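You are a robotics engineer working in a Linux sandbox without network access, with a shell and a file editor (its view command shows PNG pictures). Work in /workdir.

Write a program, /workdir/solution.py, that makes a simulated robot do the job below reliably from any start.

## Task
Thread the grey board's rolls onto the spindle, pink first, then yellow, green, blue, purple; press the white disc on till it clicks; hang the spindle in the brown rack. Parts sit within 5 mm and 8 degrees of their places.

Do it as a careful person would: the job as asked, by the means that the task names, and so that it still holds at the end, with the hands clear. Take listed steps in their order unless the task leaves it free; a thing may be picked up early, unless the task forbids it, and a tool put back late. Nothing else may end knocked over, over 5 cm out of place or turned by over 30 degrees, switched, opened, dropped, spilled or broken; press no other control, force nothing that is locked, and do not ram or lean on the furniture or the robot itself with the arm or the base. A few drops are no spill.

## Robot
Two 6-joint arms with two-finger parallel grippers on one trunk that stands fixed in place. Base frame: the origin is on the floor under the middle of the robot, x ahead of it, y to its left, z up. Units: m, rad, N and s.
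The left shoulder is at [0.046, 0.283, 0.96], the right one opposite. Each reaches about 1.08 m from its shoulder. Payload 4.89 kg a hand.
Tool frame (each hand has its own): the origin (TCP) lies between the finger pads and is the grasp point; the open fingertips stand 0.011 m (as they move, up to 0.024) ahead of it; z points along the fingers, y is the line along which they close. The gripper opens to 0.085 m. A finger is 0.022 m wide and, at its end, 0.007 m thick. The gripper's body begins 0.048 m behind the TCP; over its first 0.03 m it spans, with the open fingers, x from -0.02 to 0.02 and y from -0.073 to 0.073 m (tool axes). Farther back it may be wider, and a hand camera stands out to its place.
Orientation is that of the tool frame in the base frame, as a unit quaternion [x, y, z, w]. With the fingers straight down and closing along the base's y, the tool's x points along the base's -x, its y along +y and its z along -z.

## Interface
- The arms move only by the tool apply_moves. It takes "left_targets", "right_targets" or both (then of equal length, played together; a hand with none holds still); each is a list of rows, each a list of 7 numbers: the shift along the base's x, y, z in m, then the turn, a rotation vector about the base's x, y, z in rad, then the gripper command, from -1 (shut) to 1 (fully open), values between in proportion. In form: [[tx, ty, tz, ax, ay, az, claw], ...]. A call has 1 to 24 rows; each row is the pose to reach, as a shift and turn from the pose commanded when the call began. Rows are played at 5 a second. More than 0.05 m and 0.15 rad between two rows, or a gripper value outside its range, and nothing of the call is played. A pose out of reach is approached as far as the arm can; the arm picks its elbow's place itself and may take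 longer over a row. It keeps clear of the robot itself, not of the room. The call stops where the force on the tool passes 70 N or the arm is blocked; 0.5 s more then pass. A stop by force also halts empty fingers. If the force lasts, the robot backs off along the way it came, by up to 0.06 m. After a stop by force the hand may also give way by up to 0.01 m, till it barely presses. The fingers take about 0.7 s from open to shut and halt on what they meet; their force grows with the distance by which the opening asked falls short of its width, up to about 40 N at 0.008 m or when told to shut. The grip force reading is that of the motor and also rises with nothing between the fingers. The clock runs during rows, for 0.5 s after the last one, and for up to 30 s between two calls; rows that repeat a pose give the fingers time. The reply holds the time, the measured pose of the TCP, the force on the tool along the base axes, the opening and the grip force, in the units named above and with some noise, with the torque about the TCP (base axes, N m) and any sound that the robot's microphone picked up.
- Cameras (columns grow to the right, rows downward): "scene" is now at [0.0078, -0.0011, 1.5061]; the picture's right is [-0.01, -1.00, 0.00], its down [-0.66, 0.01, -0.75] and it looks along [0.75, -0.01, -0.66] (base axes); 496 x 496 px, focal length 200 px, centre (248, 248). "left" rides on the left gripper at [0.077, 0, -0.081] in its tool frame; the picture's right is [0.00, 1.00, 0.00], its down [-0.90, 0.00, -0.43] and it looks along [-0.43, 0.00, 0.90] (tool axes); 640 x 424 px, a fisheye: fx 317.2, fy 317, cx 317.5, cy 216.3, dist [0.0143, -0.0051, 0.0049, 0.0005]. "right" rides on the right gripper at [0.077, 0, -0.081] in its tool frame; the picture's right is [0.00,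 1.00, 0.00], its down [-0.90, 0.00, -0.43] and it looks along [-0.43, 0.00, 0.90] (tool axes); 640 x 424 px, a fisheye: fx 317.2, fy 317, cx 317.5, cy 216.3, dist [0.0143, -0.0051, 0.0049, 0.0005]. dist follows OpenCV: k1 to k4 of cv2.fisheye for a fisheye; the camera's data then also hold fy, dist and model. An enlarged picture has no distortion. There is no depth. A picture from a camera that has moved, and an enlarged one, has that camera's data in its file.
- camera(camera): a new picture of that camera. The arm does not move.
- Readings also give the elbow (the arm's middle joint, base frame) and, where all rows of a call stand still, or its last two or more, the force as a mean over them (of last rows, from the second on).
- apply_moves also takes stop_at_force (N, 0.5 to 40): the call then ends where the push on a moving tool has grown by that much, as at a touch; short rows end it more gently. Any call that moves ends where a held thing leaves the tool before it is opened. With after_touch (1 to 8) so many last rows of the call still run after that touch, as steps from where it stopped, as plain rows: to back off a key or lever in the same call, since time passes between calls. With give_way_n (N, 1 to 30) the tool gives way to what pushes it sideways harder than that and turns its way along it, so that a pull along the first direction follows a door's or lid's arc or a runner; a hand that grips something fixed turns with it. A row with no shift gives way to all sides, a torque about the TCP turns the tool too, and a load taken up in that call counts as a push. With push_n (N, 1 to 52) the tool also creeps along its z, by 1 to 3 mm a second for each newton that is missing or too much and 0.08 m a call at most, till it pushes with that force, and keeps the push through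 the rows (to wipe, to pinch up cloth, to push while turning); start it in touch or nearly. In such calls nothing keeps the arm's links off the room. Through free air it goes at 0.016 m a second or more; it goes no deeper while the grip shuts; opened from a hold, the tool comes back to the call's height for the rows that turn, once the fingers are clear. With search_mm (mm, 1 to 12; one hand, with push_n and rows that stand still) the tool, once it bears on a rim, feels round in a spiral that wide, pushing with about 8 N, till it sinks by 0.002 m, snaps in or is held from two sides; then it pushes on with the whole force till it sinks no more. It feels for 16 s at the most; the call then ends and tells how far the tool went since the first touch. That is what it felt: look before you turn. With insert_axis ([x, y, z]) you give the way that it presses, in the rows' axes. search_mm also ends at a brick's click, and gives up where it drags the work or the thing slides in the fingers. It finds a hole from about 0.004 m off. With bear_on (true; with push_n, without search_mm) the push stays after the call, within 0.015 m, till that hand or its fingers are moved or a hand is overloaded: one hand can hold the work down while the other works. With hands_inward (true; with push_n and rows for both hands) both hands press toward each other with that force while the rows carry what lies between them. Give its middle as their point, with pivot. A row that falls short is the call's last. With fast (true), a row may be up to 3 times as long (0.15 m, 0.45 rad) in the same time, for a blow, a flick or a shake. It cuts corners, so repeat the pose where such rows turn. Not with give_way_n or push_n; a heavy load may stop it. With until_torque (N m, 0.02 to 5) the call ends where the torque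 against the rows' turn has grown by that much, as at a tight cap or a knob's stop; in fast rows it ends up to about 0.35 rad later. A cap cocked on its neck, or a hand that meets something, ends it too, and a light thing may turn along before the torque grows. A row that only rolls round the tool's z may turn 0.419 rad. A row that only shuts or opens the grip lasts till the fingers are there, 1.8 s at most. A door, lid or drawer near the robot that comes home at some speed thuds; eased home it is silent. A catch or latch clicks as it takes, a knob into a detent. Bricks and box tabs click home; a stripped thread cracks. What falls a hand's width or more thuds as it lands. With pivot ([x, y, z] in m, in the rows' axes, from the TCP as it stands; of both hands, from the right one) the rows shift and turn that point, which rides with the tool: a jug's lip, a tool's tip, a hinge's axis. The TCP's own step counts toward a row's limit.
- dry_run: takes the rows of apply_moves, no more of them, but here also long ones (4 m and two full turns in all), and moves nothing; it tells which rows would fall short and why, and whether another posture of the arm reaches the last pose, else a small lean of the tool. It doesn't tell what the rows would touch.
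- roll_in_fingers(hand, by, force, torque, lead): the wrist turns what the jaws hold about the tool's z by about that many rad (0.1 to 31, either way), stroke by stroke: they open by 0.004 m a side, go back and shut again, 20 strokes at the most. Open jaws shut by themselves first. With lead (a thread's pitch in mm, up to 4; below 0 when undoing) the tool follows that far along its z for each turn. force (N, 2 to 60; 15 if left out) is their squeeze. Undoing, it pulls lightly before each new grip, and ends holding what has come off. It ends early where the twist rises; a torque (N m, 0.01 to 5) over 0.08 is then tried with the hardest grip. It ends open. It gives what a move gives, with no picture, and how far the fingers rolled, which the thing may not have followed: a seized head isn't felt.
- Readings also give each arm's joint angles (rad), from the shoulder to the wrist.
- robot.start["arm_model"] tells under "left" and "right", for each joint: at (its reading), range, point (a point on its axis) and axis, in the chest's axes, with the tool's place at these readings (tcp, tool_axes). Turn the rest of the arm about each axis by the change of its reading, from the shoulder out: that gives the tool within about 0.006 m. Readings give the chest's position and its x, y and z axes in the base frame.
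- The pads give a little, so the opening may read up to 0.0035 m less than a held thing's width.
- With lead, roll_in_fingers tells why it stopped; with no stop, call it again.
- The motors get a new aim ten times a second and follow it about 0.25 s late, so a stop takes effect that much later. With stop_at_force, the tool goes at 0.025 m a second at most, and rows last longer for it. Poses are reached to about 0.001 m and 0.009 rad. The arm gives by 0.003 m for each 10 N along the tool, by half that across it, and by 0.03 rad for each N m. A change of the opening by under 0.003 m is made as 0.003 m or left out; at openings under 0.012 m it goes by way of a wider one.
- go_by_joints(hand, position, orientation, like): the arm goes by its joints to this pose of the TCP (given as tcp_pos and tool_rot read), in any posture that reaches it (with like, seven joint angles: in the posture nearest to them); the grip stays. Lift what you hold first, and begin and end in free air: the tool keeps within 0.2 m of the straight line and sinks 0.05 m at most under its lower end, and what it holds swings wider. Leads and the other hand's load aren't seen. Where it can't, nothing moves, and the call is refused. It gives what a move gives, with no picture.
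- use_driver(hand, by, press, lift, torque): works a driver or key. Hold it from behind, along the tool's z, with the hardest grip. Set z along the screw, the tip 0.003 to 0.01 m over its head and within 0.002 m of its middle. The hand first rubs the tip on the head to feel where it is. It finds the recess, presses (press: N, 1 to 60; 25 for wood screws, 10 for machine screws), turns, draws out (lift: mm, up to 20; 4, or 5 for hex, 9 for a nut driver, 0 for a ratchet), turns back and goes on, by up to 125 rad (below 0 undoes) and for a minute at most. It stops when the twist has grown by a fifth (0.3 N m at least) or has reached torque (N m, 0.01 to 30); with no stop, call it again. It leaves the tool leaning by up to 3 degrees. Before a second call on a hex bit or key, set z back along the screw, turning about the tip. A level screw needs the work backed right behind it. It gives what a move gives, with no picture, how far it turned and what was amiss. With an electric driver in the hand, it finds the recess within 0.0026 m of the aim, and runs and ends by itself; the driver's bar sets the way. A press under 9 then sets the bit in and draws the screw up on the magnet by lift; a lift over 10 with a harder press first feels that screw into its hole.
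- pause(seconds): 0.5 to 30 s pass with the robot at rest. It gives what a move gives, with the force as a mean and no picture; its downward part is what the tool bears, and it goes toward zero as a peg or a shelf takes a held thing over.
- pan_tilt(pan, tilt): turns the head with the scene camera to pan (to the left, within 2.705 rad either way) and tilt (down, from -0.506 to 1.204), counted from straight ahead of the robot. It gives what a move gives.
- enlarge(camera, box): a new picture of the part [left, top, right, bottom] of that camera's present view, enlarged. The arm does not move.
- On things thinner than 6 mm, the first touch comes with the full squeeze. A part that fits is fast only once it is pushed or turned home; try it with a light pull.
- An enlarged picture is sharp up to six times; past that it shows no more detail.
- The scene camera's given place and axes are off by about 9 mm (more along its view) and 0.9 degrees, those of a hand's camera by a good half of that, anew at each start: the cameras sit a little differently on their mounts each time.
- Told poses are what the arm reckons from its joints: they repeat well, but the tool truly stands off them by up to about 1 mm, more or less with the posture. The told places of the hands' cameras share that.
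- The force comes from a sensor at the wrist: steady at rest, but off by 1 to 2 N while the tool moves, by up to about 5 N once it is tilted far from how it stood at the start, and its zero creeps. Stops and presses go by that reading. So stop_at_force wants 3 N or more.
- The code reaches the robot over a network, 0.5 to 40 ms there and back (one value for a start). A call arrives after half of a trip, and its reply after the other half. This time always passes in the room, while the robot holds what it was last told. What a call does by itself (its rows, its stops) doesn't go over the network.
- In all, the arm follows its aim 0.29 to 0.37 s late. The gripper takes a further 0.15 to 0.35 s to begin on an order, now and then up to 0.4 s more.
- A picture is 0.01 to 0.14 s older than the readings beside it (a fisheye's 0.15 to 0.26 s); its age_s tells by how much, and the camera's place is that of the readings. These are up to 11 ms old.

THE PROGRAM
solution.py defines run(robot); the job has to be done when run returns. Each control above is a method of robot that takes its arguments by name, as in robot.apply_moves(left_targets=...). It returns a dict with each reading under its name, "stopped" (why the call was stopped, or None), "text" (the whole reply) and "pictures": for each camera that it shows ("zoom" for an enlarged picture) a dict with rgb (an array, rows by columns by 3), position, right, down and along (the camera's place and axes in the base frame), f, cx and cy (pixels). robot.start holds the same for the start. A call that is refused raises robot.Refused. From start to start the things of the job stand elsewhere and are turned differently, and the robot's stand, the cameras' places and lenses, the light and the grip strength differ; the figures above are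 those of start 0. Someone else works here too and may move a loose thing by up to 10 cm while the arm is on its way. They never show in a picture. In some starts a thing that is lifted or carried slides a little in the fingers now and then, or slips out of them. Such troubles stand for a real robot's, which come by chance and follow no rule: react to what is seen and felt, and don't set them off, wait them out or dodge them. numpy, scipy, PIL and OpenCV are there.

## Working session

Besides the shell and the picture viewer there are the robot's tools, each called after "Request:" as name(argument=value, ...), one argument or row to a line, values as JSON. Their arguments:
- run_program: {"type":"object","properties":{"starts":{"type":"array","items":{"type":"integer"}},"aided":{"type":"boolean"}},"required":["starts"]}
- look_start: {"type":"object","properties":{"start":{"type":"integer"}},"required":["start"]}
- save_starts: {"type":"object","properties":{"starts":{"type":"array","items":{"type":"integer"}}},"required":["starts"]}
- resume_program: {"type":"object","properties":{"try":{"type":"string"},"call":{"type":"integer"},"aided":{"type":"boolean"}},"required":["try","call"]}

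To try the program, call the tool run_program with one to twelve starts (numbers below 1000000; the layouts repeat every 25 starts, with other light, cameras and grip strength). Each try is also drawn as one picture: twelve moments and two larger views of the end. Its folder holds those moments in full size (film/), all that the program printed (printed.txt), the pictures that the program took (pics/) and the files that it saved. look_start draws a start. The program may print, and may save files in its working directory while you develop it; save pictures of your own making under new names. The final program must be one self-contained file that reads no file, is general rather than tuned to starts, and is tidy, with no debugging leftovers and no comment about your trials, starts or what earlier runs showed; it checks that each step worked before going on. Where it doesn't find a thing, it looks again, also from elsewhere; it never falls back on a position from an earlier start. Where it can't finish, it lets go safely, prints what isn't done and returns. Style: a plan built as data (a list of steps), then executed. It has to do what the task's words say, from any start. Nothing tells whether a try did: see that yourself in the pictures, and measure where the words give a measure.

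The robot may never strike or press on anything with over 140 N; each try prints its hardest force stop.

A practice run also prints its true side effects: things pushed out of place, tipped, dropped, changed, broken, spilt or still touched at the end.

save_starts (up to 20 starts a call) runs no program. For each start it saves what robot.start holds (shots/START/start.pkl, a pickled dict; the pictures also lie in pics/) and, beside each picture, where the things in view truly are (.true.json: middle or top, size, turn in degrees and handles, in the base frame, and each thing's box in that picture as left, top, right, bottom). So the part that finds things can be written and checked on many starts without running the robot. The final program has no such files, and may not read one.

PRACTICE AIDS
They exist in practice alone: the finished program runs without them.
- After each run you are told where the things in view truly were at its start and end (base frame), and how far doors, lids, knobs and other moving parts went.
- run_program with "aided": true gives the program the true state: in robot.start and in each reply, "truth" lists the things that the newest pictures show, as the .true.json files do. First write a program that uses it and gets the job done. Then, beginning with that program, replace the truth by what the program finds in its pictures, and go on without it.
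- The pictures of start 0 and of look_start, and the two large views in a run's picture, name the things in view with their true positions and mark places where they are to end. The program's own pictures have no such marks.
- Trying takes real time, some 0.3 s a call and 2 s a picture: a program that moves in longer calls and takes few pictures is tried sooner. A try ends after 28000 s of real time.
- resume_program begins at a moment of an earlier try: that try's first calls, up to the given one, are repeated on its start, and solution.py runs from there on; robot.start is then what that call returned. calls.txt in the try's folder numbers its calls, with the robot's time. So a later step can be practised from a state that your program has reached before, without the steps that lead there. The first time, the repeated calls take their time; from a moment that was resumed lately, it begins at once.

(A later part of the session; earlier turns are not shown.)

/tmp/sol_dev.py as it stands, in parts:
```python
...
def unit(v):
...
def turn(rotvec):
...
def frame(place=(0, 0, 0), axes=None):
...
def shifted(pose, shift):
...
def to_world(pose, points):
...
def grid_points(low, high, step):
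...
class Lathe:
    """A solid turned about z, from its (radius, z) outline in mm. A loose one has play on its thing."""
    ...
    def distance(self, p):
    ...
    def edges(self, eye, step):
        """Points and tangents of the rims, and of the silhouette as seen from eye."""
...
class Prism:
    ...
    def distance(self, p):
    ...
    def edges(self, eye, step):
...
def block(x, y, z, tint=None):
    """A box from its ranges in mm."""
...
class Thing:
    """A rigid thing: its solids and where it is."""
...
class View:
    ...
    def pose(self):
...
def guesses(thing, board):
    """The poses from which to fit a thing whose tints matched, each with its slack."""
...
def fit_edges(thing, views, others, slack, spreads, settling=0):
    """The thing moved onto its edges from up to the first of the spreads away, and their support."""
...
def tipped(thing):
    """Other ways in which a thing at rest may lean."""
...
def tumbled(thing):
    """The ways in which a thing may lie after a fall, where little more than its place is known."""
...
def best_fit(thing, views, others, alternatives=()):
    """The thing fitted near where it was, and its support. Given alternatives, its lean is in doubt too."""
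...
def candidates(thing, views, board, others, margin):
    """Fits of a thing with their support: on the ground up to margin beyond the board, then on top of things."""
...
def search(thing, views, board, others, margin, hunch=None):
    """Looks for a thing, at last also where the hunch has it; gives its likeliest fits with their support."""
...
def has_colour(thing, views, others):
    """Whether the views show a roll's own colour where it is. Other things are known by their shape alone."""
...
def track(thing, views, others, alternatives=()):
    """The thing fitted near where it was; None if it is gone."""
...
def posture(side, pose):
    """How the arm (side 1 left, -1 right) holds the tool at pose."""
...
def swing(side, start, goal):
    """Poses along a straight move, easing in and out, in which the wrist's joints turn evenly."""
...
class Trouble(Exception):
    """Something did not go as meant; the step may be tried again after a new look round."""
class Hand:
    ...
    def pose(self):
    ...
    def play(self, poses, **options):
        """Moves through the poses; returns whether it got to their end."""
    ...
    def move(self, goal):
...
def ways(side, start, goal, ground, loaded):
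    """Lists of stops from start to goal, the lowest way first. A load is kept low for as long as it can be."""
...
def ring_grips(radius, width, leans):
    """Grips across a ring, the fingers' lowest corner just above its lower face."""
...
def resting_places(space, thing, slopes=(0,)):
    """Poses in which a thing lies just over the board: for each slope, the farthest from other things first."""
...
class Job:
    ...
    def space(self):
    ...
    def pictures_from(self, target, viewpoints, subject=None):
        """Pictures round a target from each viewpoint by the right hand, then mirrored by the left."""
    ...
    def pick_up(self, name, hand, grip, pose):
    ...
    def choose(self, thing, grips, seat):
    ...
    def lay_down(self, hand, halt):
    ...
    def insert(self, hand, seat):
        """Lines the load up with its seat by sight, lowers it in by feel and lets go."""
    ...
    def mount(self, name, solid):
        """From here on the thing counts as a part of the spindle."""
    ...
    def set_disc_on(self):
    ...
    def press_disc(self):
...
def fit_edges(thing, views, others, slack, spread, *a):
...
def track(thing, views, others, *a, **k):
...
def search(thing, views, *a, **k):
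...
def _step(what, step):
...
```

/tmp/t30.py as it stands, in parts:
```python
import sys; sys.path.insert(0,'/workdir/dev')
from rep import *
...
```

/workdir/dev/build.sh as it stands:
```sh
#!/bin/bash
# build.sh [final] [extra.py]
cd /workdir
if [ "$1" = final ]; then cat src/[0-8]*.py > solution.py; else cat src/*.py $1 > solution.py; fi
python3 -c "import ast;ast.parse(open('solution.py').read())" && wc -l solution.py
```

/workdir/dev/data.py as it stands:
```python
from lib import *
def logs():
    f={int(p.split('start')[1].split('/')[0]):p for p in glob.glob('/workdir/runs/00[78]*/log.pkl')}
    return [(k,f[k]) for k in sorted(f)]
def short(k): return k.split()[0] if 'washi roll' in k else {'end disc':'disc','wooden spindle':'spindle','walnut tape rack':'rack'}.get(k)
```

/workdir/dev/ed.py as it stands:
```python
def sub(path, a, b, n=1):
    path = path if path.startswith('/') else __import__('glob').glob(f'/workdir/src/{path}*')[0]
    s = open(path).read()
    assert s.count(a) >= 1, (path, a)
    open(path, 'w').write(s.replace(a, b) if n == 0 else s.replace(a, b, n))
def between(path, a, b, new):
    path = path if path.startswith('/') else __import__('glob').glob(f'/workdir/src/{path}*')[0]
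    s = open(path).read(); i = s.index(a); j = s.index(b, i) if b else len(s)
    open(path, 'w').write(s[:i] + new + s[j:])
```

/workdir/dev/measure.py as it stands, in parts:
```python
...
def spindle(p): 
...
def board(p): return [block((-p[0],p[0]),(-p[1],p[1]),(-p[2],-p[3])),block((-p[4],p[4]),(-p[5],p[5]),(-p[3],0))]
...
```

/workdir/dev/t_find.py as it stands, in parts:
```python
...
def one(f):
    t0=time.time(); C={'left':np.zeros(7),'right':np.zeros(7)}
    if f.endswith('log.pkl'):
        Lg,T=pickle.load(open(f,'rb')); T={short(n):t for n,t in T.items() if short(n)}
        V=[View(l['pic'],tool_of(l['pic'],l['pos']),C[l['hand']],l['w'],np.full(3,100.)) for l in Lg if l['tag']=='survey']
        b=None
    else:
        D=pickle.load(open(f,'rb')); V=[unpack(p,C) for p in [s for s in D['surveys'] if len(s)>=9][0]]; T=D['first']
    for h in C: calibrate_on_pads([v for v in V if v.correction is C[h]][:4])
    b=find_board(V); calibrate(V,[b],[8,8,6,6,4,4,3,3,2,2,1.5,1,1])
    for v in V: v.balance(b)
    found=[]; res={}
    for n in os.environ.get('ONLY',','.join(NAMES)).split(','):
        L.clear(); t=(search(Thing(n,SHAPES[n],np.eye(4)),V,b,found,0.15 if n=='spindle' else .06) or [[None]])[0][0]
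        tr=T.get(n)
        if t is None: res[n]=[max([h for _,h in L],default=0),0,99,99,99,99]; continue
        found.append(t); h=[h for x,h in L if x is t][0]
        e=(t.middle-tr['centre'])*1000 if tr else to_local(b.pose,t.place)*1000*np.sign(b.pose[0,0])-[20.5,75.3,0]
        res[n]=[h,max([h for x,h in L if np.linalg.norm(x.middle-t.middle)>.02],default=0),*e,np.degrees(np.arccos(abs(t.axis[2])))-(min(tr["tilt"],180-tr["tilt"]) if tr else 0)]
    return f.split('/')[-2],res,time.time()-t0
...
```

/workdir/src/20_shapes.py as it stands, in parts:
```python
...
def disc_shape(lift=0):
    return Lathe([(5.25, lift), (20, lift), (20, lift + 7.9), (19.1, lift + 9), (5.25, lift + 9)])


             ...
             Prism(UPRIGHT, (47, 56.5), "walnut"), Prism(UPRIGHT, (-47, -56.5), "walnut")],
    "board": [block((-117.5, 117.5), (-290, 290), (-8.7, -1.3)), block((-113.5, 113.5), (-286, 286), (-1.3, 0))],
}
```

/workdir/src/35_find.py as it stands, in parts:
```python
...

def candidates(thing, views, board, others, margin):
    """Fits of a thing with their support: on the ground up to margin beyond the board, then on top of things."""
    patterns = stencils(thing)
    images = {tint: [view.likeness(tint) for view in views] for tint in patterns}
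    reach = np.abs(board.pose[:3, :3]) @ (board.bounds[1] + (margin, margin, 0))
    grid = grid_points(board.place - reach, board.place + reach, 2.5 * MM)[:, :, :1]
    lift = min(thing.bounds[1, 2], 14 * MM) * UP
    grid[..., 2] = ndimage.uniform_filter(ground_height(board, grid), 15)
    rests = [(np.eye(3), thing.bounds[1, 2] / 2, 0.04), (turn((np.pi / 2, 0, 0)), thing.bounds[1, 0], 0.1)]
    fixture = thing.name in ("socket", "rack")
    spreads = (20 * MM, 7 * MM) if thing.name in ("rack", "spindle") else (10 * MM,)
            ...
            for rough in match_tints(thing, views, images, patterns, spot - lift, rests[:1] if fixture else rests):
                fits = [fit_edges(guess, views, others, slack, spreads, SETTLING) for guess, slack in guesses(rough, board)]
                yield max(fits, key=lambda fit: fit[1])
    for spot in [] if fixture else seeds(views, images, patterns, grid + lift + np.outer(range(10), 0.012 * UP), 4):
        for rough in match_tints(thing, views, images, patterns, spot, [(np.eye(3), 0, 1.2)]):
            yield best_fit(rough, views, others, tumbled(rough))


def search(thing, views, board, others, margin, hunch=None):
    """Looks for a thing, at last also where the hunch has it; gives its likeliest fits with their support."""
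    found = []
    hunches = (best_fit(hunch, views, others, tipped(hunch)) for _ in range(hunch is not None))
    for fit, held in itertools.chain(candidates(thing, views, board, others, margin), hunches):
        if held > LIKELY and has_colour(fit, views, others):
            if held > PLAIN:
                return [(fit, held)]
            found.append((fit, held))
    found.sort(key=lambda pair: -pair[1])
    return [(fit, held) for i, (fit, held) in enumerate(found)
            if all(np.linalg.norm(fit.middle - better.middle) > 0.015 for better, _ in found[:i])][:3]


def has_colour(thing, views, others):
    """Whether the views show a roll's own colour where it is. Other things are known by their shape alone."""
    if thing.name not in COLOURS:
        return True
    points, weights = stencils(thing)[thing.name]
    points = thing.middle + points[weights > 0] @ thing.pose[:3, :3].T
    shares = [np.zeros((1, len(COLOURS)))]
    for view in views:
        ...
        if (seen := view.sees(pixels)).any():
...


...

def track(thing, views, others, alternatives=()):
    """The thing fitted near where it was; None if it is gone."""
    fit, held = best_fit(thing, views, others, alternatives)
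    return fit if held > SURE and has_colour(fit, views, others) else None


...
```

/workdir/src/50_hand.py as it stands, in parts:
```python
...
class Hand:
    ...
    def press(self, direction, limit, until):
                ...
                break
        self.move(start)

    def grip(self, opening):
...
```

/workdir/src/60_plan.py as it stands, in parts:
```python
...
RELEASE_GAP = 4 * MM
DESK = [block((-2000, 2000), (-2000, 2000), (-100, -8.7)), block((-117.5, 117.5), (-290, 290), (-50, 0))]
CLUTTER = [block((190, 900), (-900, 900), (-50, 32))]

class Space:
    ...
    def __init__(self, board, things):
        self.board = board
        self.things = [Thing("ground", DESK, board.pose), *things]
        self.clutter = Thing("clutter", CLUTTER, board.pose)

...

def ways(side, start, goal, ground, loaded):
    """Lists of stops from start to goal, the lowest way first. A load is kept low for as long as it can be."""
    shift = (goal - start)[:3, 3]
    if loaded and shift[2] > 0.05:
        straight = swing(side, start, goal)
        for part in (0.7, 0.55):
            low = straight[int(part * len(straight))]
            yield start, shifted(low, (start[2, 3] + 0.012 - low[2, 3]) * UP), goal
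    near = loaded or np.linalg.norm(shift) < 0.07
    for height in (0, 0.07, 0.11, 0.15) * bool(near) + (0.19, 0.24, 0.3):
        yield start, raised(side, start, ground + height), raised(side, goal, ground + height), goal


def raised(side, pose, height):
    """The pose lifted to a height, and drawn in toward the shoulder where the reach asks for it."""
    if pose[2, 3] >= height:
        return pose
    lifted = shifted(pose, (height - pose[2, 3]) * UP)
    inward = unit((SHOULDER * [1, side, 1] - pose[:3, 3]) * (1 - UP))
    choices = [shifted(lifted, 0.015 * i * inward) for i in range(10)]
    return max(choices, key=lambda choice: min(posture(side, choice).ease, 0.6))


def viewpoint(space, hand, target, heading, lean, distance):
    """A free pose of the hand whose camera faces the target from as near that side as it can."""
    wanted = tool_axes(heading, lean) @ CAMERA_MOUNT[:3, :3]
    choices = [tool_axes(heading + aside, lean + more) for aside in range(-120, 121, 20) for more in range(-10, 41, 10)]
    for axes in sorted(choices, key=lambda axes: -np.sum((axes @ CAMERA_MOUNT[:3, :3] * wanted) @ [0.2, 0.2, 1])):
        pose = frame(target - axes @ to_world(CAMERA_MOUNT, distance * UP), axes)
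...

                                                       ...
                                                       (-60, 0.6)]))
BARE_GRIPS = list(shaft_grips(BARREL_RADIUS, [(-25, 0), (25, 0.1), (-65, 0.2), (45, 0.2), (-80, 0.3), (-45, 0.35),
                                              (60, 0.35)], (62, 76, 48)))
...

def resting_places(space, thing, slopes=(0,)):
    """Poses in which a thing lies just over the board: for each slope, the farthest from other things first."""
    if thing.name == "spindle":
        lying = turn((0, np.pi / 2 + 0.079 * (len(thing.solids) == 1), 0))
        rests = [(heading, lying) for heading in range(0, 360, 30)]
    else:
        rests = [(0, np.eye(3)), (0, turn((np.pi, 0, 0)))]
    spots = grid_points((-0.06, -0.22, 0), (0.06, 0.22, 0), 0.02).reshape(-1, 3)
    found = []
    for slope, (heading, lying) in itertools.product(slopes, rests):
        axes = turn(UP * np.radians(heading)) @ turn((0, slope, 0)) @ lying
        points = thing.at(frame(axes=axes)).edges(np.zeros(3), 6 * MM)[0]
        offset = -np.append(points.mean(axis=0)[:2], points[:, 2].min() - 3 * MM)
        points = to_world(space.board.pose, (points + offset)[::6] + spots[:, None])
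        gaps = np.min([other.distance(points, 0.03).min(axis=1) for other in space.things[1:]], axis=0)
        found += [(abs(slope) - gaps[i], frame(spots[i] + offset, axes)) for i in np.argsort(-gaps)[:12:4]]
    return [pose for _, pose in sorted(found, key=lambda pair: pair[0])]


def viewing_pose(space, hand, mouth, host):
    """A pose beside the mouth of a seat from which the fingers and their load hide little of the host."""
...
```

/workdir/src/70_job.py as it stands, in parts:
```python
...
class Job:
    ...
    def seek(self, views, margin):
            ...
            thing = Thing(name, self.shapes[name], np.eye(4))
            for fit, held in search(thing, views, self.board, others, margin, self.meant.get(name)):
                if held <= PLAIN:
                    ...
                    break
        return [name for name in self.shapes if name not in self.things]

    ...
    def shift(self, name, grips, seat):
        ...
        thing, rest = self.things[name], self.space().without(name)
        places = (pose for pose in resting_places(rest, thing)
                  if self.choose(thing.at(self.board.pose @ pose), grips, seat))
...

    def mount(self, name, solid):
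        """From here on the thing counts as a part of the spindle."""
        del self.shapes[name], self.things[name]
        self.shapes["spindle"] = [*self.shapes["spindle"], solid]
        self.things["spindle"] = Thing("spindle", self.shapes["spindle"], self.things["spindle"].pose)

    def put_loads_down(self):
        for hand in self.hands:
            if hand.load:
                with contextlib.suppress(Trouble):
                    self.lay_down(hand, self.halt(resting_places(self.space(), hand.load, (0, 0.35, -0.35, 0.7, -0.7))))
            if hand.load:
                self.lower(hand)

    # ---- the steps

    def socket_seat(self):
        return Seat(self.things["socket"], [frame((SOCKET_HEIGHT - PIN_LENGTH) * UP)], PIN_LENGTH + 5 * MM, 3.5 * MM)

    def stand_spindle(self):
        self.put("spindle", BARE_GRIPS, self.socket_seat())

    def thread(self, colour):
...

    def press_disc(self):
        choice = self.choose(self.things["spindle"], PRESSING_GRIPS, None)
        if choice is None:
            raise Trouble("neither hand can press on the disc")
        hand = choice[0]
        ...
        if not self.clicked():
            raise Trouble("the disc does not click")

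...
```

```bash
cd /workdir/dev; cp -r ../src ../src_v3; cat > /tmp/e.py <<'E'
import sys; sys.path.insert(0,'/workdir/dev')
from ed import *
# ground as a shape
sub('60','''DESK = [block((-2000, 2000), (-2000, 2000), (-100, -8.7)), block((-117.5, 117.5), (-290, 290), (-50, 0))]
''','''HOVER = 3 * MM         # over the board, where the way to a resting place is checked
''')
sub('60','Thing("ground", DESK, board.pose)','Thing("ground", SHAPES["ground"], board.pose)')
sub('20','''(-1.3, 0))],
''','''(-1.3, 0))],
    "ground": [block((-2000, 2000), (-2000, 2000), (-100, -8.7)), block((-117.5, 117.5), (-290, 290), (-50, 0))],
''')
sub('20','''    return Lathe([(5.25, lift), (20, lift), (20, lift + 7.9), (19.1, lift + 9), (5.25, lift + 9)])''','''    return Lathe([(5.25, lift), (20, lift), (20, lift + 7.9), (19.1, lift + 9), (5.25, lift + 9)])''')
# search
sub('35','''"""Fits of a thing with their support: on the ground up to margin beyond the board, then on top of things."""''',
'''"""Fits of a thing on the ground up to margin beyond the board, then on top of things.

    Each comes with its support, and with the support that would leave no doubt of it.
    """''')
sub('35','''                fits = [fit_edges(guess, views, others, slack, spreads, SETTLING) for guess, slack in guesses(rough, board)]
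                yield max(fits, key=lambda fit: fit[1])''','''                fits = [fit_edges(guess, views, others, slack, spreads, SETTLING)
                        for guess, slack in guesses(rough, board)]
                yield *max(fits, key=lambda fit: fit[1]), PLAIN''')
sub('35','''            yield best_fit(rough, views, others, tumbled(rough))
''','''            yield *best_fit(rough, views, others, tumbled(rough)), PERFECT
    if hunch:
        yield *best_fit(hunch, views, others, tipped(hunch)), PERFECT
''')
sub('35','def candidates(thing, views, board, others, margin):','def candidates(thing, views, board, others, margin, hunch):')
sub('35','then on top of things.\n','then on top of things, then at the hunch.\n')
between('35','def search(','def has_colour','''def search(thing, views, board, others, margin, hunch=None):
    """The likeliest fits of a thing, each with whether it is beyond doubt."""
    found = []
    for fit, held, enough in candidates(thing, views, board, others, margin, hunch):
        if held > LIKELY and is_possible(fit, board, others) and has_colour(fit, views, others):
            if held > enough:
                return [(fit, True)]
            found.append((fit, held))
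    found = [fit for fit, _ in sorted(found, key=lambda pair: -pair[1])]
    return [(fit, False) for i, fit in enumerate(found)
            if all(np.linalg.norm(fit.middle - better.middle) > 0.015 for better in found[:i])][:3]


def is_possible(thing, board, others):
    """Whether a thing could be there: sunk neither into the ground nor into another thing."""
    points = thing.edges(thing.middle + UP, 2 * MM)[0]
    ground = Thing("ground", SHAPES["ground"], board.pose)
    return all(other.distance(points, 0).min() > -4.5 * MM for other in (ground, *others))


''')
sub('35','''def track(thing, views, others, alternatives=()):''','''def track(thing, views, others, alternatives=(), enough=SURE):''')
sub('35','return fit if held > SURE and','return fit if held > enough and')
between('70','            for fit, held in search','        return [name for name in self.shapes','''            for fit, certain in search(thing, views, self.board, others, margin, self.meant.get(name)):
                if not certain:
                    close_ups = self.pictures_from(fit.middle, CLOSE_UPS, fit)
                    fit = track(fit, close_ups, others, tumbled(fit), PLAIN if name in RINGS else SURE)
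                if fit and is_possible(fit, self.board, others):
                    self.things[name] = fit
                    break
''')
# ways
between('60','def ways(','def viewpoint','''def ways(side, start, goal, ground, loaded):
    """Lists of stops from start to goal, the lowest way first. A load is kept low for as long as it can be."""
    shift, straight = (goal - start)[:3, 3], swing(side, start, goal)
    if loaded and shift[2] > 0.05:
        for part in (0.7, 0.55):
            low = straight[int(part * len(straight))]
            yield start, shifted(low, (start[2, 3] + 0.012 - low[2, 3]) * UP), goal
    heights = (0, 0.07, 0.11, 0.15) if loaded or np.linalg.norm(shift) < 0.07 else ()
    for height in (*heights, 0.19, 0.24, 0.3):
        yield start, raised(side, start, ground + height), raised(side, goal, ground + height), goal
    for rise, pull in itertools.product((0, 0.05, 0.12), (0.05, 0.1)):
        yield start, drawn_in(side, shifted(straight[len(straight) // 2], rise * UP), pull), goal


def drawn_in(side, pose, pull):
    """The pose shifted level toward the shoulder."""
    return shifted(pose, pull * unit((SHOULDER * [1, side, 1] - pose[:3, 3]) * (1 - UP)))


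def raised(side, pose, height):
    """The pose lifted to a height, and drawn in where the reach asks for it."""
    if pose[2, 3] >= height:
        return pose
    choices = [drawn_in(side, shifted(pose, (height - pose[2, 3]) * UP), 0.015 * i) for i in range(10)]
    return max(choices, key=lambda choice: min(posture(side, choice).ease, 0.6))


''')
# resting places
between('60','def resting_places','def viewing_pose','''def resting_places(space, thing, slopes=(0,)):
    """Poses of a thing just over the board, at some slopes from how it would lie; the roomiest first."""
    lying = np.pi / 2 + 0.079 * (len(thing.solids) == 1) if thing.name == "spindle" else 0
    spots = grid_points((-0.06, -0.22, 0), (0.06, 0.22, 0), 0.02).reshape(-1, 3)
    found = []
    for rank, slope in enumerate(slopes):
        for heading in np.radians(range(0, 360, 30)) if (lying + slope) % np.pi else [0]:
            axes = turn(UP * heading) @ turn((0, lying + slope, 0))
            points = thing.at(frame(axes=axes)).edges(np.zeros(3), 6 * MM)[0]
            offset = -np.append(points.mean(axis=0)[:2], points[:, 2].min() - HOVER)
            points = to_world(space.board.pose, (points + offset)[::6] + spots[:, None])
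            gaps = np.min([other.distance(points, 0.03).min(axis=1) for other in space.things[1:]], axis=0)
            found += [(rank - gaps[i], frame(spots[i] + offset, axes)) for i in np.argsort(-gaps)[:12:4]]
    return [pose for _, pose in sorted(found, key=lambda pair: pair[0])]


''')
sub('60','BARE_GRIPS = ','TURNING_GRIPS = list(ring_grips(DISC_RADIUS, DISC_WIDTH, [(60, 0), (70, 0.1), (50, 0.2)]))\nBARE_GRIPS = ')
between('70','        places = (pose for pose in resting_places','        halt = ','''        lowered = shifted(self.board.pose, -(HOVER + MM) * UP)
        places = (pose for pose in resting_places(rest, thing, (0, np.pi) if name in RINGS else (0,))
                  if self.choose(thing.at(lowered @ pose), grips, seat))
''')
sub('70','''                    self.lay_down(hand, self.halt(resting_places(self.space(), hand.load, (0, 0.35, -0.35, 0.7, -0.7))))''',
'''                    slopes = (0, np.pi, 0.35, -0.35, 0.7, -0.7)
                    self.lay_down(hand, self.halt(resting_places(self.space(), hand.load, slopes)))''')
between('70','    def mount(','    def put_loads_down','''    def mount(self, name, solid):
        """From here on the thing counts as a part of the spindle."""
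        del self.shapes[name], self.things[name]
        self.reshape_spindle([*self.shapes["spindle"], solid])

    def reshape_spindle(self, solids):
        self.shapes["spindle"] = solids
        self.things["spindle"] = Thing("spindle", solids, self.things["spindle"].pose)

    def turn_disc_over(self):
        """Takes the disc off again and lets it tip over onto the board. Its faces look alike, but only one clicks."""
        self.reshape_spindle(self.shapes["spindle"][:-1])
        self.shapes["disc"] = SHAPES["disc"]
        disc = Thing("disc", SHAPES["disc"], self.things["spindle"].pose @ frame(DISC_SEAT * UP))
        halt = self.halt(resting_places(self.space(), disc, (2.15, 2.0)))
        self.things["disc"] = disc
        choice = self.choose(disc, TURNING_GRIPS, halt)
        if choice is None:
            raise Trouble("neither hand can turn the disc over")
        self.lay_down(self.pick_up("disc", *choice), halt)

''')
sub('70','''    def press_disc(self):
''','''    def press_disc(self):
        if "disc" in self.shapes:
            self.set_disc_on()
''')
sub('70','''            raise Trouble("the disc does not click")''','''            self.turn_disc_over()
            raise Trouble("the disc did not click, and has been turned over")''')
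sub('50','''                break
        self.move(start)''','''                break
        if not self.play(swing(self.side, self.aim, start)):   # parting from a thing can stop the call
            self.move(start)''')
E
python3 /tmp/e.py
sed -i "s/L.clear(); t=(search/L.clear(); t=(search/" t_find.py
cat > inject2.py <<'E'

# ---- DEV: turn the disc over once before pressing, so that it goes on upside down
_sdo = Job.set_disc_on; _ONCE = []
def _sd(job):
    _sdo(job)
    if not _ONCE:
        _ONCE.append(1); job.turn_disc_over(); raise Trouble('(put in) disc turned')
PLAN = [(p[0], _step(p[0], _sd), p[2]) if p[0] == 'set the white disc on' else p for p in PLAN]
E
./build.sh dev/inject2.py; export OMP_NUM_THREADS=1 OPENBLAS_NUM_THREADS=1; python3 /tmp/t30.py | tail -7; ONLY=rack,spindle,pink,yellow,green,blue,purple,disc python3 t_find.py 025_start50 | tail -3
```

```text
1784 solution.py
1059.3 [ 1.    1.    1.    0.96  0.84  0.51  0.02 -0.56 -1.13 -1.61 -1.92 -2.01 -1.87 -1.53 -1.04 -0.48  0.04  0.44  0.64  0.64  0.64  0.64] -2.01
835.3 [1.   1.   1.   1.   1.   1.   0.85 0.29 0.26 0.26 0.36 0.54 1.   1.   1.   0.71] 0.64
835.3 [1.   1.   1.   1.   1.   1.   1.   0.71 0.75 0.58 0.39 0.37 1.   1.   1.   0.71] 0.64
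885.3 [1.   1.   1.   1.   1.   1.   1.   1.   1.   1.   1.   1.   1.   1.   1.   0.71] 0.64
885.3 [1.   1.   1.   1.   1.   1.   1.   1.   1.   1.   1.   1.   1.   1.   1.   0.71] 0.64
955.3 [1.   1.   1.   1.   1.   0.82 0.67 0.66 0.69 0.69 0.68 0.76 0.97 1.   1.   0.71] 0.64
955.3 [1.   1.   1.   1.   1.   1.   1.   1.   1.   1.   1.   1.   1.   1.   1.   0.71] 0.64
blue edge 0.58 0.58 rival 0.0 err [ 0.7 -0.3 -0.5  0.2] [0. 0. 0. 0.]
purple edge 0.48 0.48 rival 0.0 err [ 0.6 -0.5 -0.5  1. ] [0. 0. 0. 0.]
disc edge 0.41 0.41 rival 0.45 err [ 0.  -0.2 -0.1  0.3] [0. 0. 0. 0.]
```

Request:
run_program(
  starts=[50,31,35,47],
  aided=true,
)

```text
start 50: the program ran to its end; ended at 1382 s after 534 calls; force stops 0; side effects: none; picture: runs/031_start50/film.png
truly, at the start (base frame, m): walnut tape rack middle [0.881, -0.114, 0.791], turned 92.0 degrees; wooden spindle middle [1.062, -0.05, 0.766], turned 75.0 degrees; pink washi roll middle [0.816, 0.188, 0.766], turned -2.0 degrees; yellow washi roll middle [0.979, -0.296, 0.765], turned -82.0 degrees; green washi roll middle [0.792, 0.091, 0.766], turned -64.0 degrees; blue washi roll middle [0.748, -0.045, 0.766], turned 141.0 degrees; purple washi roll middle [0.774, -0.128, 0.766], turned -24.0 degrees; end disc middle [0.972, -0.173, 0.762], turned 9.0 degrees; grey craft board middle [0.848, -0.082, 0.761], turned -88.0 degrees
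truly, at the end (base frame, m): walnut tape rack middle [0.881, -0.114, 0.791], turned 92.0 degrees; wooden spindle middle [0.882, -0.115, 0.805], turned -178.0 degrees; pink washi roll middle [0.883, -0.149, 0.804], turned 2.0 degrees; yellow washi roll middle [0.882, -0.134, 0.804], turned 2.0 degrees; green washi roll middle [0.881, -0.116, 0.804], turned -179.0 degrees; blue washi roll middle [0.881, -0.101, 0.804], turned -178.0 degrees; purple washi roll middle [0.881, -0.086, 0.804], turned 2.0 degrees; end disc middle [0.88, -0.074, 0.805], turned 2.0 degrees
truly, parts that move: bead page marker turns from -100 (shut) to 100 (open) degrees: 0.4 at the start, 0.4 to 0.4 on the way, 0.4 at the end; bead page marker turns from -100 (shut) to 100 (open) degrees: 0.4 at the start, 0.4 to 0.4 on the way, 0.4 at the end; bead page marker turns from -100 (shut) to 100 (open) degrees: 0.4 at the start, 0.4 to 0.4 on the way, 0.4 at the end; squared page turns from 0 (shut) to 180 (open) degrees: 180 at the start, 180 to 180 on the way, 180 at the end; page marker knot turns from -85 (shut) to 85 (open) degrees: -0 at the start, -0 to -0 on the way, -0 at the end; journal front cover turns from 0 (shut) to 180 (open) degrees: 180 at the start, 180 to 180 on the way, 180 at the end
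stand the spindle in the board's socket: the spindle slipped out of the fingers
thread the blue roll: the fingers did not close on the blue
set the white disc on: (put in) disc turned
set the white disc on: the disc slipped out of the fingers
press the disc till it clicks: the disc did not click, and has been turned over
done

start 31: the program ran to its end; ended at 794 s after 314 calls; force stops 0; side effects: none; picture: runs/031_start31/film.png
truly, at the start (base frame, m): walnut tape rack middle [0.864, -0.175, 0.791], turned 65.0 degrees; wooden spindle middle [0.738, -0.103, 0.816], turned 50.0 degrees; pink washi roll middle [0.632, 0.061, 0.764], turned 13.0 degrees; yellow washi roll middle [0.723, -0.204, 0.766], turned 175.0 degrees; green washi roll middle [0.853, -0.047, 0.766], turned -18.0 degrees; blue washi roll middle [0.627, -0.403, 0.766], turned -20.0 degrees; purple washi roll middle [0.824, 0.143, 0.766], turned 167.0 degrees; end disc middle [0.641, -0.233, 0.763], turned 76.0 degrees; grey craft board middle [0.753, -0.133, 0.761], turned -91.0 degrees; black journal pen middle [0.897, 0.244, 0.755], turned -88.0 degrees; pen cap middle [0.899, 0.19, 0.756], turned -88.0 degrees; wide script tape roll middle [0.975, -0.401, 0.77], turned -121.0 degrees; bead page marker middle [0.993, -0.188, 0.755], turned to 0.4 degrees (shut -100.0, open 100.0); curl of backing paper middle [0.966, -0.088, 0.753], its own corners [[0.995, -0.078, 0.75], [0.947, -0.115, 0.75], [0.947, -0.115, 0.756], [0.995, -0.078, 0.756]], 77% lying open
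truly, at the end (base frame, m): walnut tape rack middle [0.864, -0.175, 0.791], turned 65.0 degrees; wooden spindle middle [0.864, -0.175, 0.805], turned 155.0 degrees; pink washi roll middle [0.85, -0.205, 0.804], turned 155.0 degrees; yellow washi roll middle [0.856, -0.192, 0.804], turned -25.0 degrees; green washi roll middle [0.864, -0.176, 0.804], turned -25.0 degrees; blue washi roll middle [0.87, -0.162, 0.804], turned 155.0 degrees; purple washi roll middle [0.876, -0.148, 0.804], turned 155.0 degrees; end disc middle [0.882, -0.137, 0.805], turned -25.0 degrees
truly, parts that move: bead page marker turns from -100 (shut) to 100 (open) degrees: 0.4 at the start, 0.4 to 0.4 on the way, 0.4 at the end; bead page marker turns from -100 (shut) to 100 (open) degrees: 0.4 at the start, 0.4 to 0.4 on the way, 0.4 at the end; bead page marker turns from -100 (shut) to 100 (open) degrees: 0.4 at the start, 0.4 to 0.4 on the way, 0.4 at the end; squared page turns from 0 (shut) to 180 (open) degrees: 180 at the start, 180 to 180 on the way, 180 at the end; journal front cover turns from 0 (shut) to 180 (open) degrees: 180 at the start, 180 to 180 on the way, 180 at the end; checked page turns from 0 (shut) to 180 (open) degrees: -0 at the start, -0 to -0 on the way, -0 at the end
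thread the yellow roll: the yellow is not where it was
set the white disc on: the disc slipped out of the fingers
done

start 35: the program ran to its end; ended at 1621 s after 648 calls; force stops 0; side effects: none; picture: runs/031_start35/film.png
truly, at the start (base frame, m): walnut tape rack middle [0.847, -0.31, 0.791], turned -107.0 degrees; wooden spindle middle [0.658, -0.427, 0.816], turned -149.0 degrees; pink washi roll middle [0.646, -0.06, 0.766], turned -48.0 degrees; yellow washi roll middle [0.778, -0.458, 0.766], turned 88.0 degrees; green washi roll middle [0.848, 0.014, 0.766], turned -177.0 degrees; blue washi roll middle [0.652, -0.237, 0.766], turned -114.0 degrees; purple washi roll middle [0.785, 0.031, 0.766], turned -2.0 degrees; end disc middle [0.749, -0.262, 0.763], turned -16.0 degrees; pen cap middle [0.899, 0.14, 0.756], turned -88.0 degrees; black journal pen middle [0.897, 0.194, 0.755], turned -88.0 degrees; grey craft board middle [0.745, -0.202, 0.761], turned -91.0 degrees; meadow sticker photo middle [0.966, 0.223, 0.751], turned -90.0 degrees; double-sided tape roll middle [0.938, -0.538, 0.754], turned 177.0 degrees; wide script tape roll middle [0.975, -0.451, 0.77], turned -121.0 degrees; beach sticker photo middle [0.966, 0.307, 0.751], turned -90.0 degrees
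truly, at the end (base frame, m): walnut tape rack middle [0.847, -0.31, 0.791], turned -107.0 degrees; wooden spindle middle [0.848, -0.31, 0.805], turned -17.0 degrees; pink washi roll middle [0.838, -0.343, 0.804], turned 163.0 degrees; yellow washi roll middle [0.842, -0.329, 0.804], turned -17.0 degrees; green washi roll middle [0.847, -0.312, 0.804], turned 164.0 degrees; blue washi roll middle [0.851, -0.297, 0.804], turned 163.0 degrees; purple washi roll middle [0.856, -0.282, 0.804], turned -17.0 degrees; end disc middle [0.859, -0.271, 0.805], turned 163.0 degrees
truly, parts that move: bead page marker turns from -100 (shut) to 100 (open) degrees: 0.4 at the start, 0.4 to 0.4 on the way, 0.4 at the end; bead page marker turns from -100 (shut) to 100 (open) degrees: 0.4 at the start, 0.4 to 0.4 on the way, 0.4 at the end; squared page turns from 0 (shut) to 180 (open) degrees: 180 at the start, 180 to 180 on the way, 180 at the end; bead page marker turns from -100 (shut) to 100 (open) degrees: 0.4 at the start, 0.4 to 0.4 on the way, 0.4 at the end; journal front cover turns from 0 (shut) to 180 (open) degrees: 180 at the start, 180 to 180 on the way, 180 at the end; checked page turns from 0 (shut) to 180 (open) degrees: -0 at the start, -0 to -0 on the way, -0 at the end; tea-stained page turns from 0 (shut) to 180 (open) degrees: -0 at the start, -0 to -0 on the way, -0 at the end
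set the white disc on: (put in) disc turned
set the white disc on: the disc lies otherwise than it seemed
set the white disc on: the disc lies otherwise than it seemed
set the white disc on: the disc lies otherwise than it seemed
set the white disc on: the disc lies otherwise than it seemed
press the disc till it clicks: the disc did not click, and has been turned over
press the disc till it clicks: the disc does not go home on the spindle
press the disc till it clicks: the disc does not go home on the spindle
done

start 47: the program ran to its end; ended at 1432 s after 560 calls; force stops 0; side effects: none; picture: runs/031_start47/film.png
truly, at the start (base frame, m): walnut tape rack middle [0.897, -0.136, 0.791], turned 37.0 degrees; wooden spindle middle [0.869, 0.084, 0.816], turned -24.0 degrees; pink washi roll middle [0.75, 0.001, 0.766], turned 71.0 degrees; yellow washi roll middle [0.922, -0.256, 0.766], turned 135.0 degrees; green washi roll middle [0.708, 0.104, 0.766], turned -68.0 degrees; blue washi roll middle [0.779, -0.233, 0.766], turned 102.0 degrees; purple washi roll middle [0.906, -0.003, 0.766], turned -59.0 degrees; end disc middle [0.715, -0.211, 0.763], turned -79.0 degrees
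truly, at the end (base frame, m): walnut tape rack middle [0.897, -0.136, 0.791], turned 37.0 degrees; wooden spindle middle [0.897, -0.136, 0.805], turned 127.0 degrees; pink washi roll middle [0.925, -0.115, 0.804], turned -53.0 degrees; yellow washi roll middle [0.913, -0.125, 0.804], turned -53.0 degrees; green washi roll middle [0.9, -0.134, 0.804], turned -53.0 degrees; blue washi roll middle [0.887, -0.143, 0.804], turned 126.0 degrees; purple washi roll middle [0.874, -0.153, 0.804], turned 127.0 degrees; end disc middle [0.865, -0.161, 0.805], turned -53.0 degrees
truly, parts that move: bead page marker turns from -100 (shut) to 100 (open) degrees: 0.4 at the start, 0.4 to 0.4 on the way, 0.4 at the end; bead page marker turns from -100 (shut) to 100 (open) degrees: 0.4 at the start, 0.4 to 0.4 on the way, 0.4 at the end; bead page marker turns from -100 (shut) to 100 (open) degrees: 0.4 at the start, 0.4 to 0.4 on the way, 0.4 at the end; squared page turns from 0 (shut) to 180 (open) degrees: 180 at the start, 180 to 180 on the way, 180 at the end; journal front cover turns from 0 (shut) to 180 (open) degrees: 180 at the start, 180 to 180 on the way, 180 at the end; checked page turns from 0 (shut) to 180 (open) degrees: -0 at the start, -0 to -0 on the way, -0 at the end
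set the white disc on: (put in) disc turned
set the white disc on: the disc does not go home on the spindle
set the white disc on: the disc does not go home on the spindle
press the disc till it clicks: the disc did not click, and has been turned over
done
```

```bash
cd /workdir; wc -l src/*; cat runs/031_start35/log.txt | cut -c1-220 | tail -80
```

```text
   14 src/00_head.py
  192 src/10_geometry.py
   44 src/20_shapes.py
  210 src/30_vision.py
  352 src/35_find.py
  111 src/40_arm.py
  111 src/50_hand.py
  289 src/60_plan.py
  317 src/70_job.py
   39 src/80_run.py
   97 src/90_debug.py
 1776 total
  [460] track#67 disc sup 0.53 n8 moved [0.8, -0.3, -3.6] turned 13.0 true@460 [1.0, 0.7, -4.1] tilt 167.0/0 
  [463] track#68 disc sup 0.54 n8 moved [-0.0, -0.0, 0.6] turned 0.4 true@463 [0.2, -0.3, -4.1] tilt 179.5/13 
  [464] track#69 spindle sup 0.59 n1 moved [-0.1, 0.1, -0.3] turned 0.0 true@464 [-0.4, -0.2, -0.2] tilt 0.0/0 
  [466] apply_moves stopped=stopped in row 6 (right hand): TOUCH; the co {}
  [466] feel short 13.6 off [-0.4, 0.2, 13.6] F [-1.0, -0.7, 2.5]
  [469] track#70 disc sup 0.53 n8 moved [-0.0, 0.0, 0.0] turned 0.3 true@469 [-0.2, -0.3, -4.3] tilt 179.6/13 
  [470] track#71 spindle sup 0.60 n1 moved [-0.2, 0.1, 0.0] turned 0.0 true@470 [-0.6, -0.2, -0.1] tilt 0.0/0 
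  [472] apply_moves stopped=stopped in row 6 (right hand): TOUCH; the co {}
  [472] feel short 13.3 off [0.1, -0.2, 13.3] F [-1.0, -0.3, 2.0]
  [475] track#72 disc sup 0.51 n8 moved [0.0, 0.0, -0.4] turned 0.4 true@475 [0.1, -0.4, -4.8] tilt 179.6/12 
  [476] track#73 spindle sup 0.60 n1 moved [0.3, -0.1, 0.6] turned 0.0 true@476 [-0.3, -0.3, 0.4] tilt 0.0/0 
  [478] apply_moves stopped=stopped in row 6 (right hand): TOUCH; the co {}
  [478] feel short 13.0 off [-0.1, -0.5, 13.0] F [-1.4, 0.4, 1.1]
  [483] track#74 disc sup 0.55 n8 moved [-0.1, -0.3, 2.7] turned 10.7 true@483 [-0.4, -0.2, -1.8] tilt 169.5/11 
  [486] track#75 disc sup 0.54 n8 moved [-0.2, -0.2, -0.6] turned 9.2 true@486 [0.6, 0.6, -2.4] tilt 170.9/1 
  [489] track#76 disc sup 0.55 n8 moved [-0.1, -0.3, 0.4] turned 9.2 true@489 [-0.6, 0.0, -2.0] tilt 170.6/10 
  [492] track#77 disc sup 0.54 n8 moved [-0.2, -0.1, -0.5] turned 9.2 true@492 [-0.6, 0.1, -2.2] tilt 170.9/1 
!! [492] TROUBLE the disc does not go home on the spindle
  [495] apply_moves stopped=stopped in row 13 (right hand): TOUCH; the c {}
  [495] feel short 28.1 off [-0.1, 0.1, 28.1] F [0.2, 1.0, 0.0]
  [496] grip right 49.0 -> 48.7 0.2N
  [500] grip right 85.0 -> 85.3 0.2N
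  [526] track#78 rack sup 0.52 n6 moved [-0.2, 0.1, 0.5] turned 0.4 true@526 [0.2, 0.5, 0.2] tilt 0.4/0 
  [526] track#79 socket sup 0.45 n6 moved [-0.1, 0.3, 0.9] turned 1.8  
  [526] track#80 spindle sup 0.47 n6 moved [-0.2, -0.1, -0.7] turned 0.3 true@526 [-0.4, -0.4, -0.3] tilt 0.3/0 
  [526] track#81 disc sup 0.58 n2 moved [-0.4, -0.9, -1.6] turned 0.9 true@526 [-0.0, -0.9, -0.7] tilt 179.3/0 
== [526] press the disc till it clicks
  grasp disc right lean -15 cost 0.00
  [529] grip right 54.0 -> 54.5 0.0N
  [532] track#82 disc sup 0.69 n2 moved [0.6, 1.0, -0.3] turned 0.3 true@532 [0.6, 0.1, -0.6] tilt 179.7/0 
  [534] feel short -0.2 off [0.2, -0.5, -0.3] F [-0.5, 0.3, 1.0]
  [535] grip right 32.0 -> 39.7 36.4N
  [539] track#83 disc sup 0.53 n8 moved [0.8, 0.1, -3.6] turned 12.8 true@539 [1.1, 0.3, -4.4] tilt 166.9/0 
  [542] track#84 disc sup 0.51 n8 moved [-1.3, -1.2, -2.5] turned 11.7 true@542 [-0.8, -1.0, -7.5] tilt 168.2/13 
  [545] track#85 disc sup 0.53 n8 moved [-2.2, -0.4, 2.2] turned 11.8 true@545 [0.4, 0.2, -4.5] tilt 168.0/1 
  [548] track#86 disc sup 0.50 n8 moved [-1.3, -1.2, -2.7] turned 11.6 true@548 [-1.3, -1.0, -6.7] tilt 168.5/13 
  [551] track#87 disc sup 0.52 n8 moved [-2.3, -0.4, 2.3] turned 11.4 true@551 [0.6, 0.3, -4.4] tilt 168.7/1 
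  [554] track#88 disc sup 0.51 n8 moved [-0.2, -0.2, 2.7] turned 12.4 true@554 [0.4, -0.2, -1.5] tilt 167.7/13 
  [557] track#89 disc sup 0.53 n8 moved [0.3, 0.1, -2.7] turned 12.6 true@557 [0.9, 0.6, -4.1] tilt 167.3/1 
  [560] track#90 disc sup 0.51 n8 moved [-1.3, -1.2, -2.6] turned 11.7 true@560 [-1.3, -1.1, -6.9] tilt 168.6/12 
!! [560] TROUBLE the disc does not go home on the spindle
  [563] apply_moves stopped=stopped in row 14 (right hand): TOUCH; the c {}
  [563] feel short 26.1 off [-0.2, -0.0, 26.1] F [0.2, 0.7, 0.8]
  [564] grip right 48.7 -> 48.4 0.1N
  [568] grip right 85.0 -> 85.3 0.1N
  [594] track#91 rack sup 0.51 n6 moved [-0.3, 0.1, 0.8] turned 0.3 true@594 [0.1, 0.6, 0.5] tilt 0.3/0 
  [594] track#92 socket sup 0.44 n6 moved [-0.1, 0.2, 1.0] turned 1.7  
  [594] track#93 spindle sup 0.46 n6 moved [-0.3, -0.1, 0.3] turned 0.3 true@594 [-0.6, -0.2, 0.2] tilt 0.3/0 
  [594] track#94 disc sup 0.56 n2 moved [-3.2, -0.9, 5.9] turned 1.0 true@594 [-0.1, 0.3, -0.4] tilt 178.8/0 
== [594] press the disc till it clicks
  grasp disc right lean -15 cost 0.00
  [597] grip right 54.0 -> 54.5 0.1N
  [600] track#95 disc sup 0.69 n2 moved [0.3, 0.5, -0.2] turned 0.2 true@600 [0.2, 0.8, -0.2] tilt 179.8/0 
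  [602] feel short 0.4 off [-0.1, 0.1, 0.5] F [0.1, 0.5, 1.0]
  [603] grip right 32.0 -> 40.0 36.8N
  [606] track#96 disc sup 0.50 n8 moved [0.6, 0.4, -1.2] turned 0.2 true@606 [0.3, 0.2, -2.0] tilt 179.7/0 
  [607] track#97 spindle sup 0.56 n1 moved [1.0, -0.1, -0.4] turned 0.0 true@607 [0.4, -0.1, -0.0] tilt 0.0/0 
  [609] feel short 1.2 off [0.0, 0.0, 1.2] F [0.0, 0.7, 3.0]
  [610] grip right 49.0 -> 49.6 0.2N
  [612] track#98 disc sup 0.65 n1 moved [-0.2, 0.0, 0.3] turned 0.0 true@612 [0.3, -0.1, -1.7] tilt 180.0/0 
  grasp spindle right lean -0 cost 0.00
  [613] grip right 18.0 -> 17.7 0.0N
  [615] track#99 spindle sup 0.58 n1 moved [0.0, 0.2, 1.0] turned 0.0 true@615 [0.4, 0.1, 1.0] tilt 0.0/0 
  [618] apply_moves stopped=stopped in row 3 (right hand): TOUCH; the co {}
  [618] feel short 4.6 off [0.4, 0.3, 4.6] F [-0.8, 0.6, 1.7]
  [623] apply_moves stopped=None {'heard': 'snap'}
  [625] pressed
== [626] hang the spindle in the rack
  grasp spindle right lean 60 cost 0.00
  [627] grip right 65.0 -> 64.7 0.0N
  [631] track#100 spindle sup 0.51 n1 moved [0.2, -0.0, -0.2] turned 0.0 true@631 [0.6, 0.1, 0.8] tilt 0.0/0 
  [633] feel short 0.6 off [-0.6, -0.3, 0.1] F [-1.9, 0.1, 1.3]
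  [634] grip right 35.0 -> 43.2 36.5N
  [640] track#101 spindle sup 0.61 n2 moved [-1.1, -3.1, -0.8] turned 6.9 true@640 [-0.3, 1.3, -0.1] tilt 91.2/90 
  [641] track#102 rack sup 0.58 n1 moved [-0.2, 0.4, -0.1] turned 0.0 true@641 [0.1, 0.9, -0.2] tilt 0.0/0 
  [643] feel short 0.3 off [-0.1, -0.5, 0.3] F [-0.3, -0.1, 3.7]
  [644] grip right 52.2 -> 52.5 0.0N
  [646] track#103 spindle sup 0.59 n1 moved [0.4, -0.9, 0.4] turned 0.1 true@646 [-0.5, 0.2, -0.3] tilt 90.0/90 
== [646] take the hands away
cpu 215 calls 648 [[1.1, -3.0, -4.8, -3.4, 3.6, -6.1, -4.4], [-3.1, -0.6, -10.9, -1.4, 0.1, -5.6, -1.5]]
```

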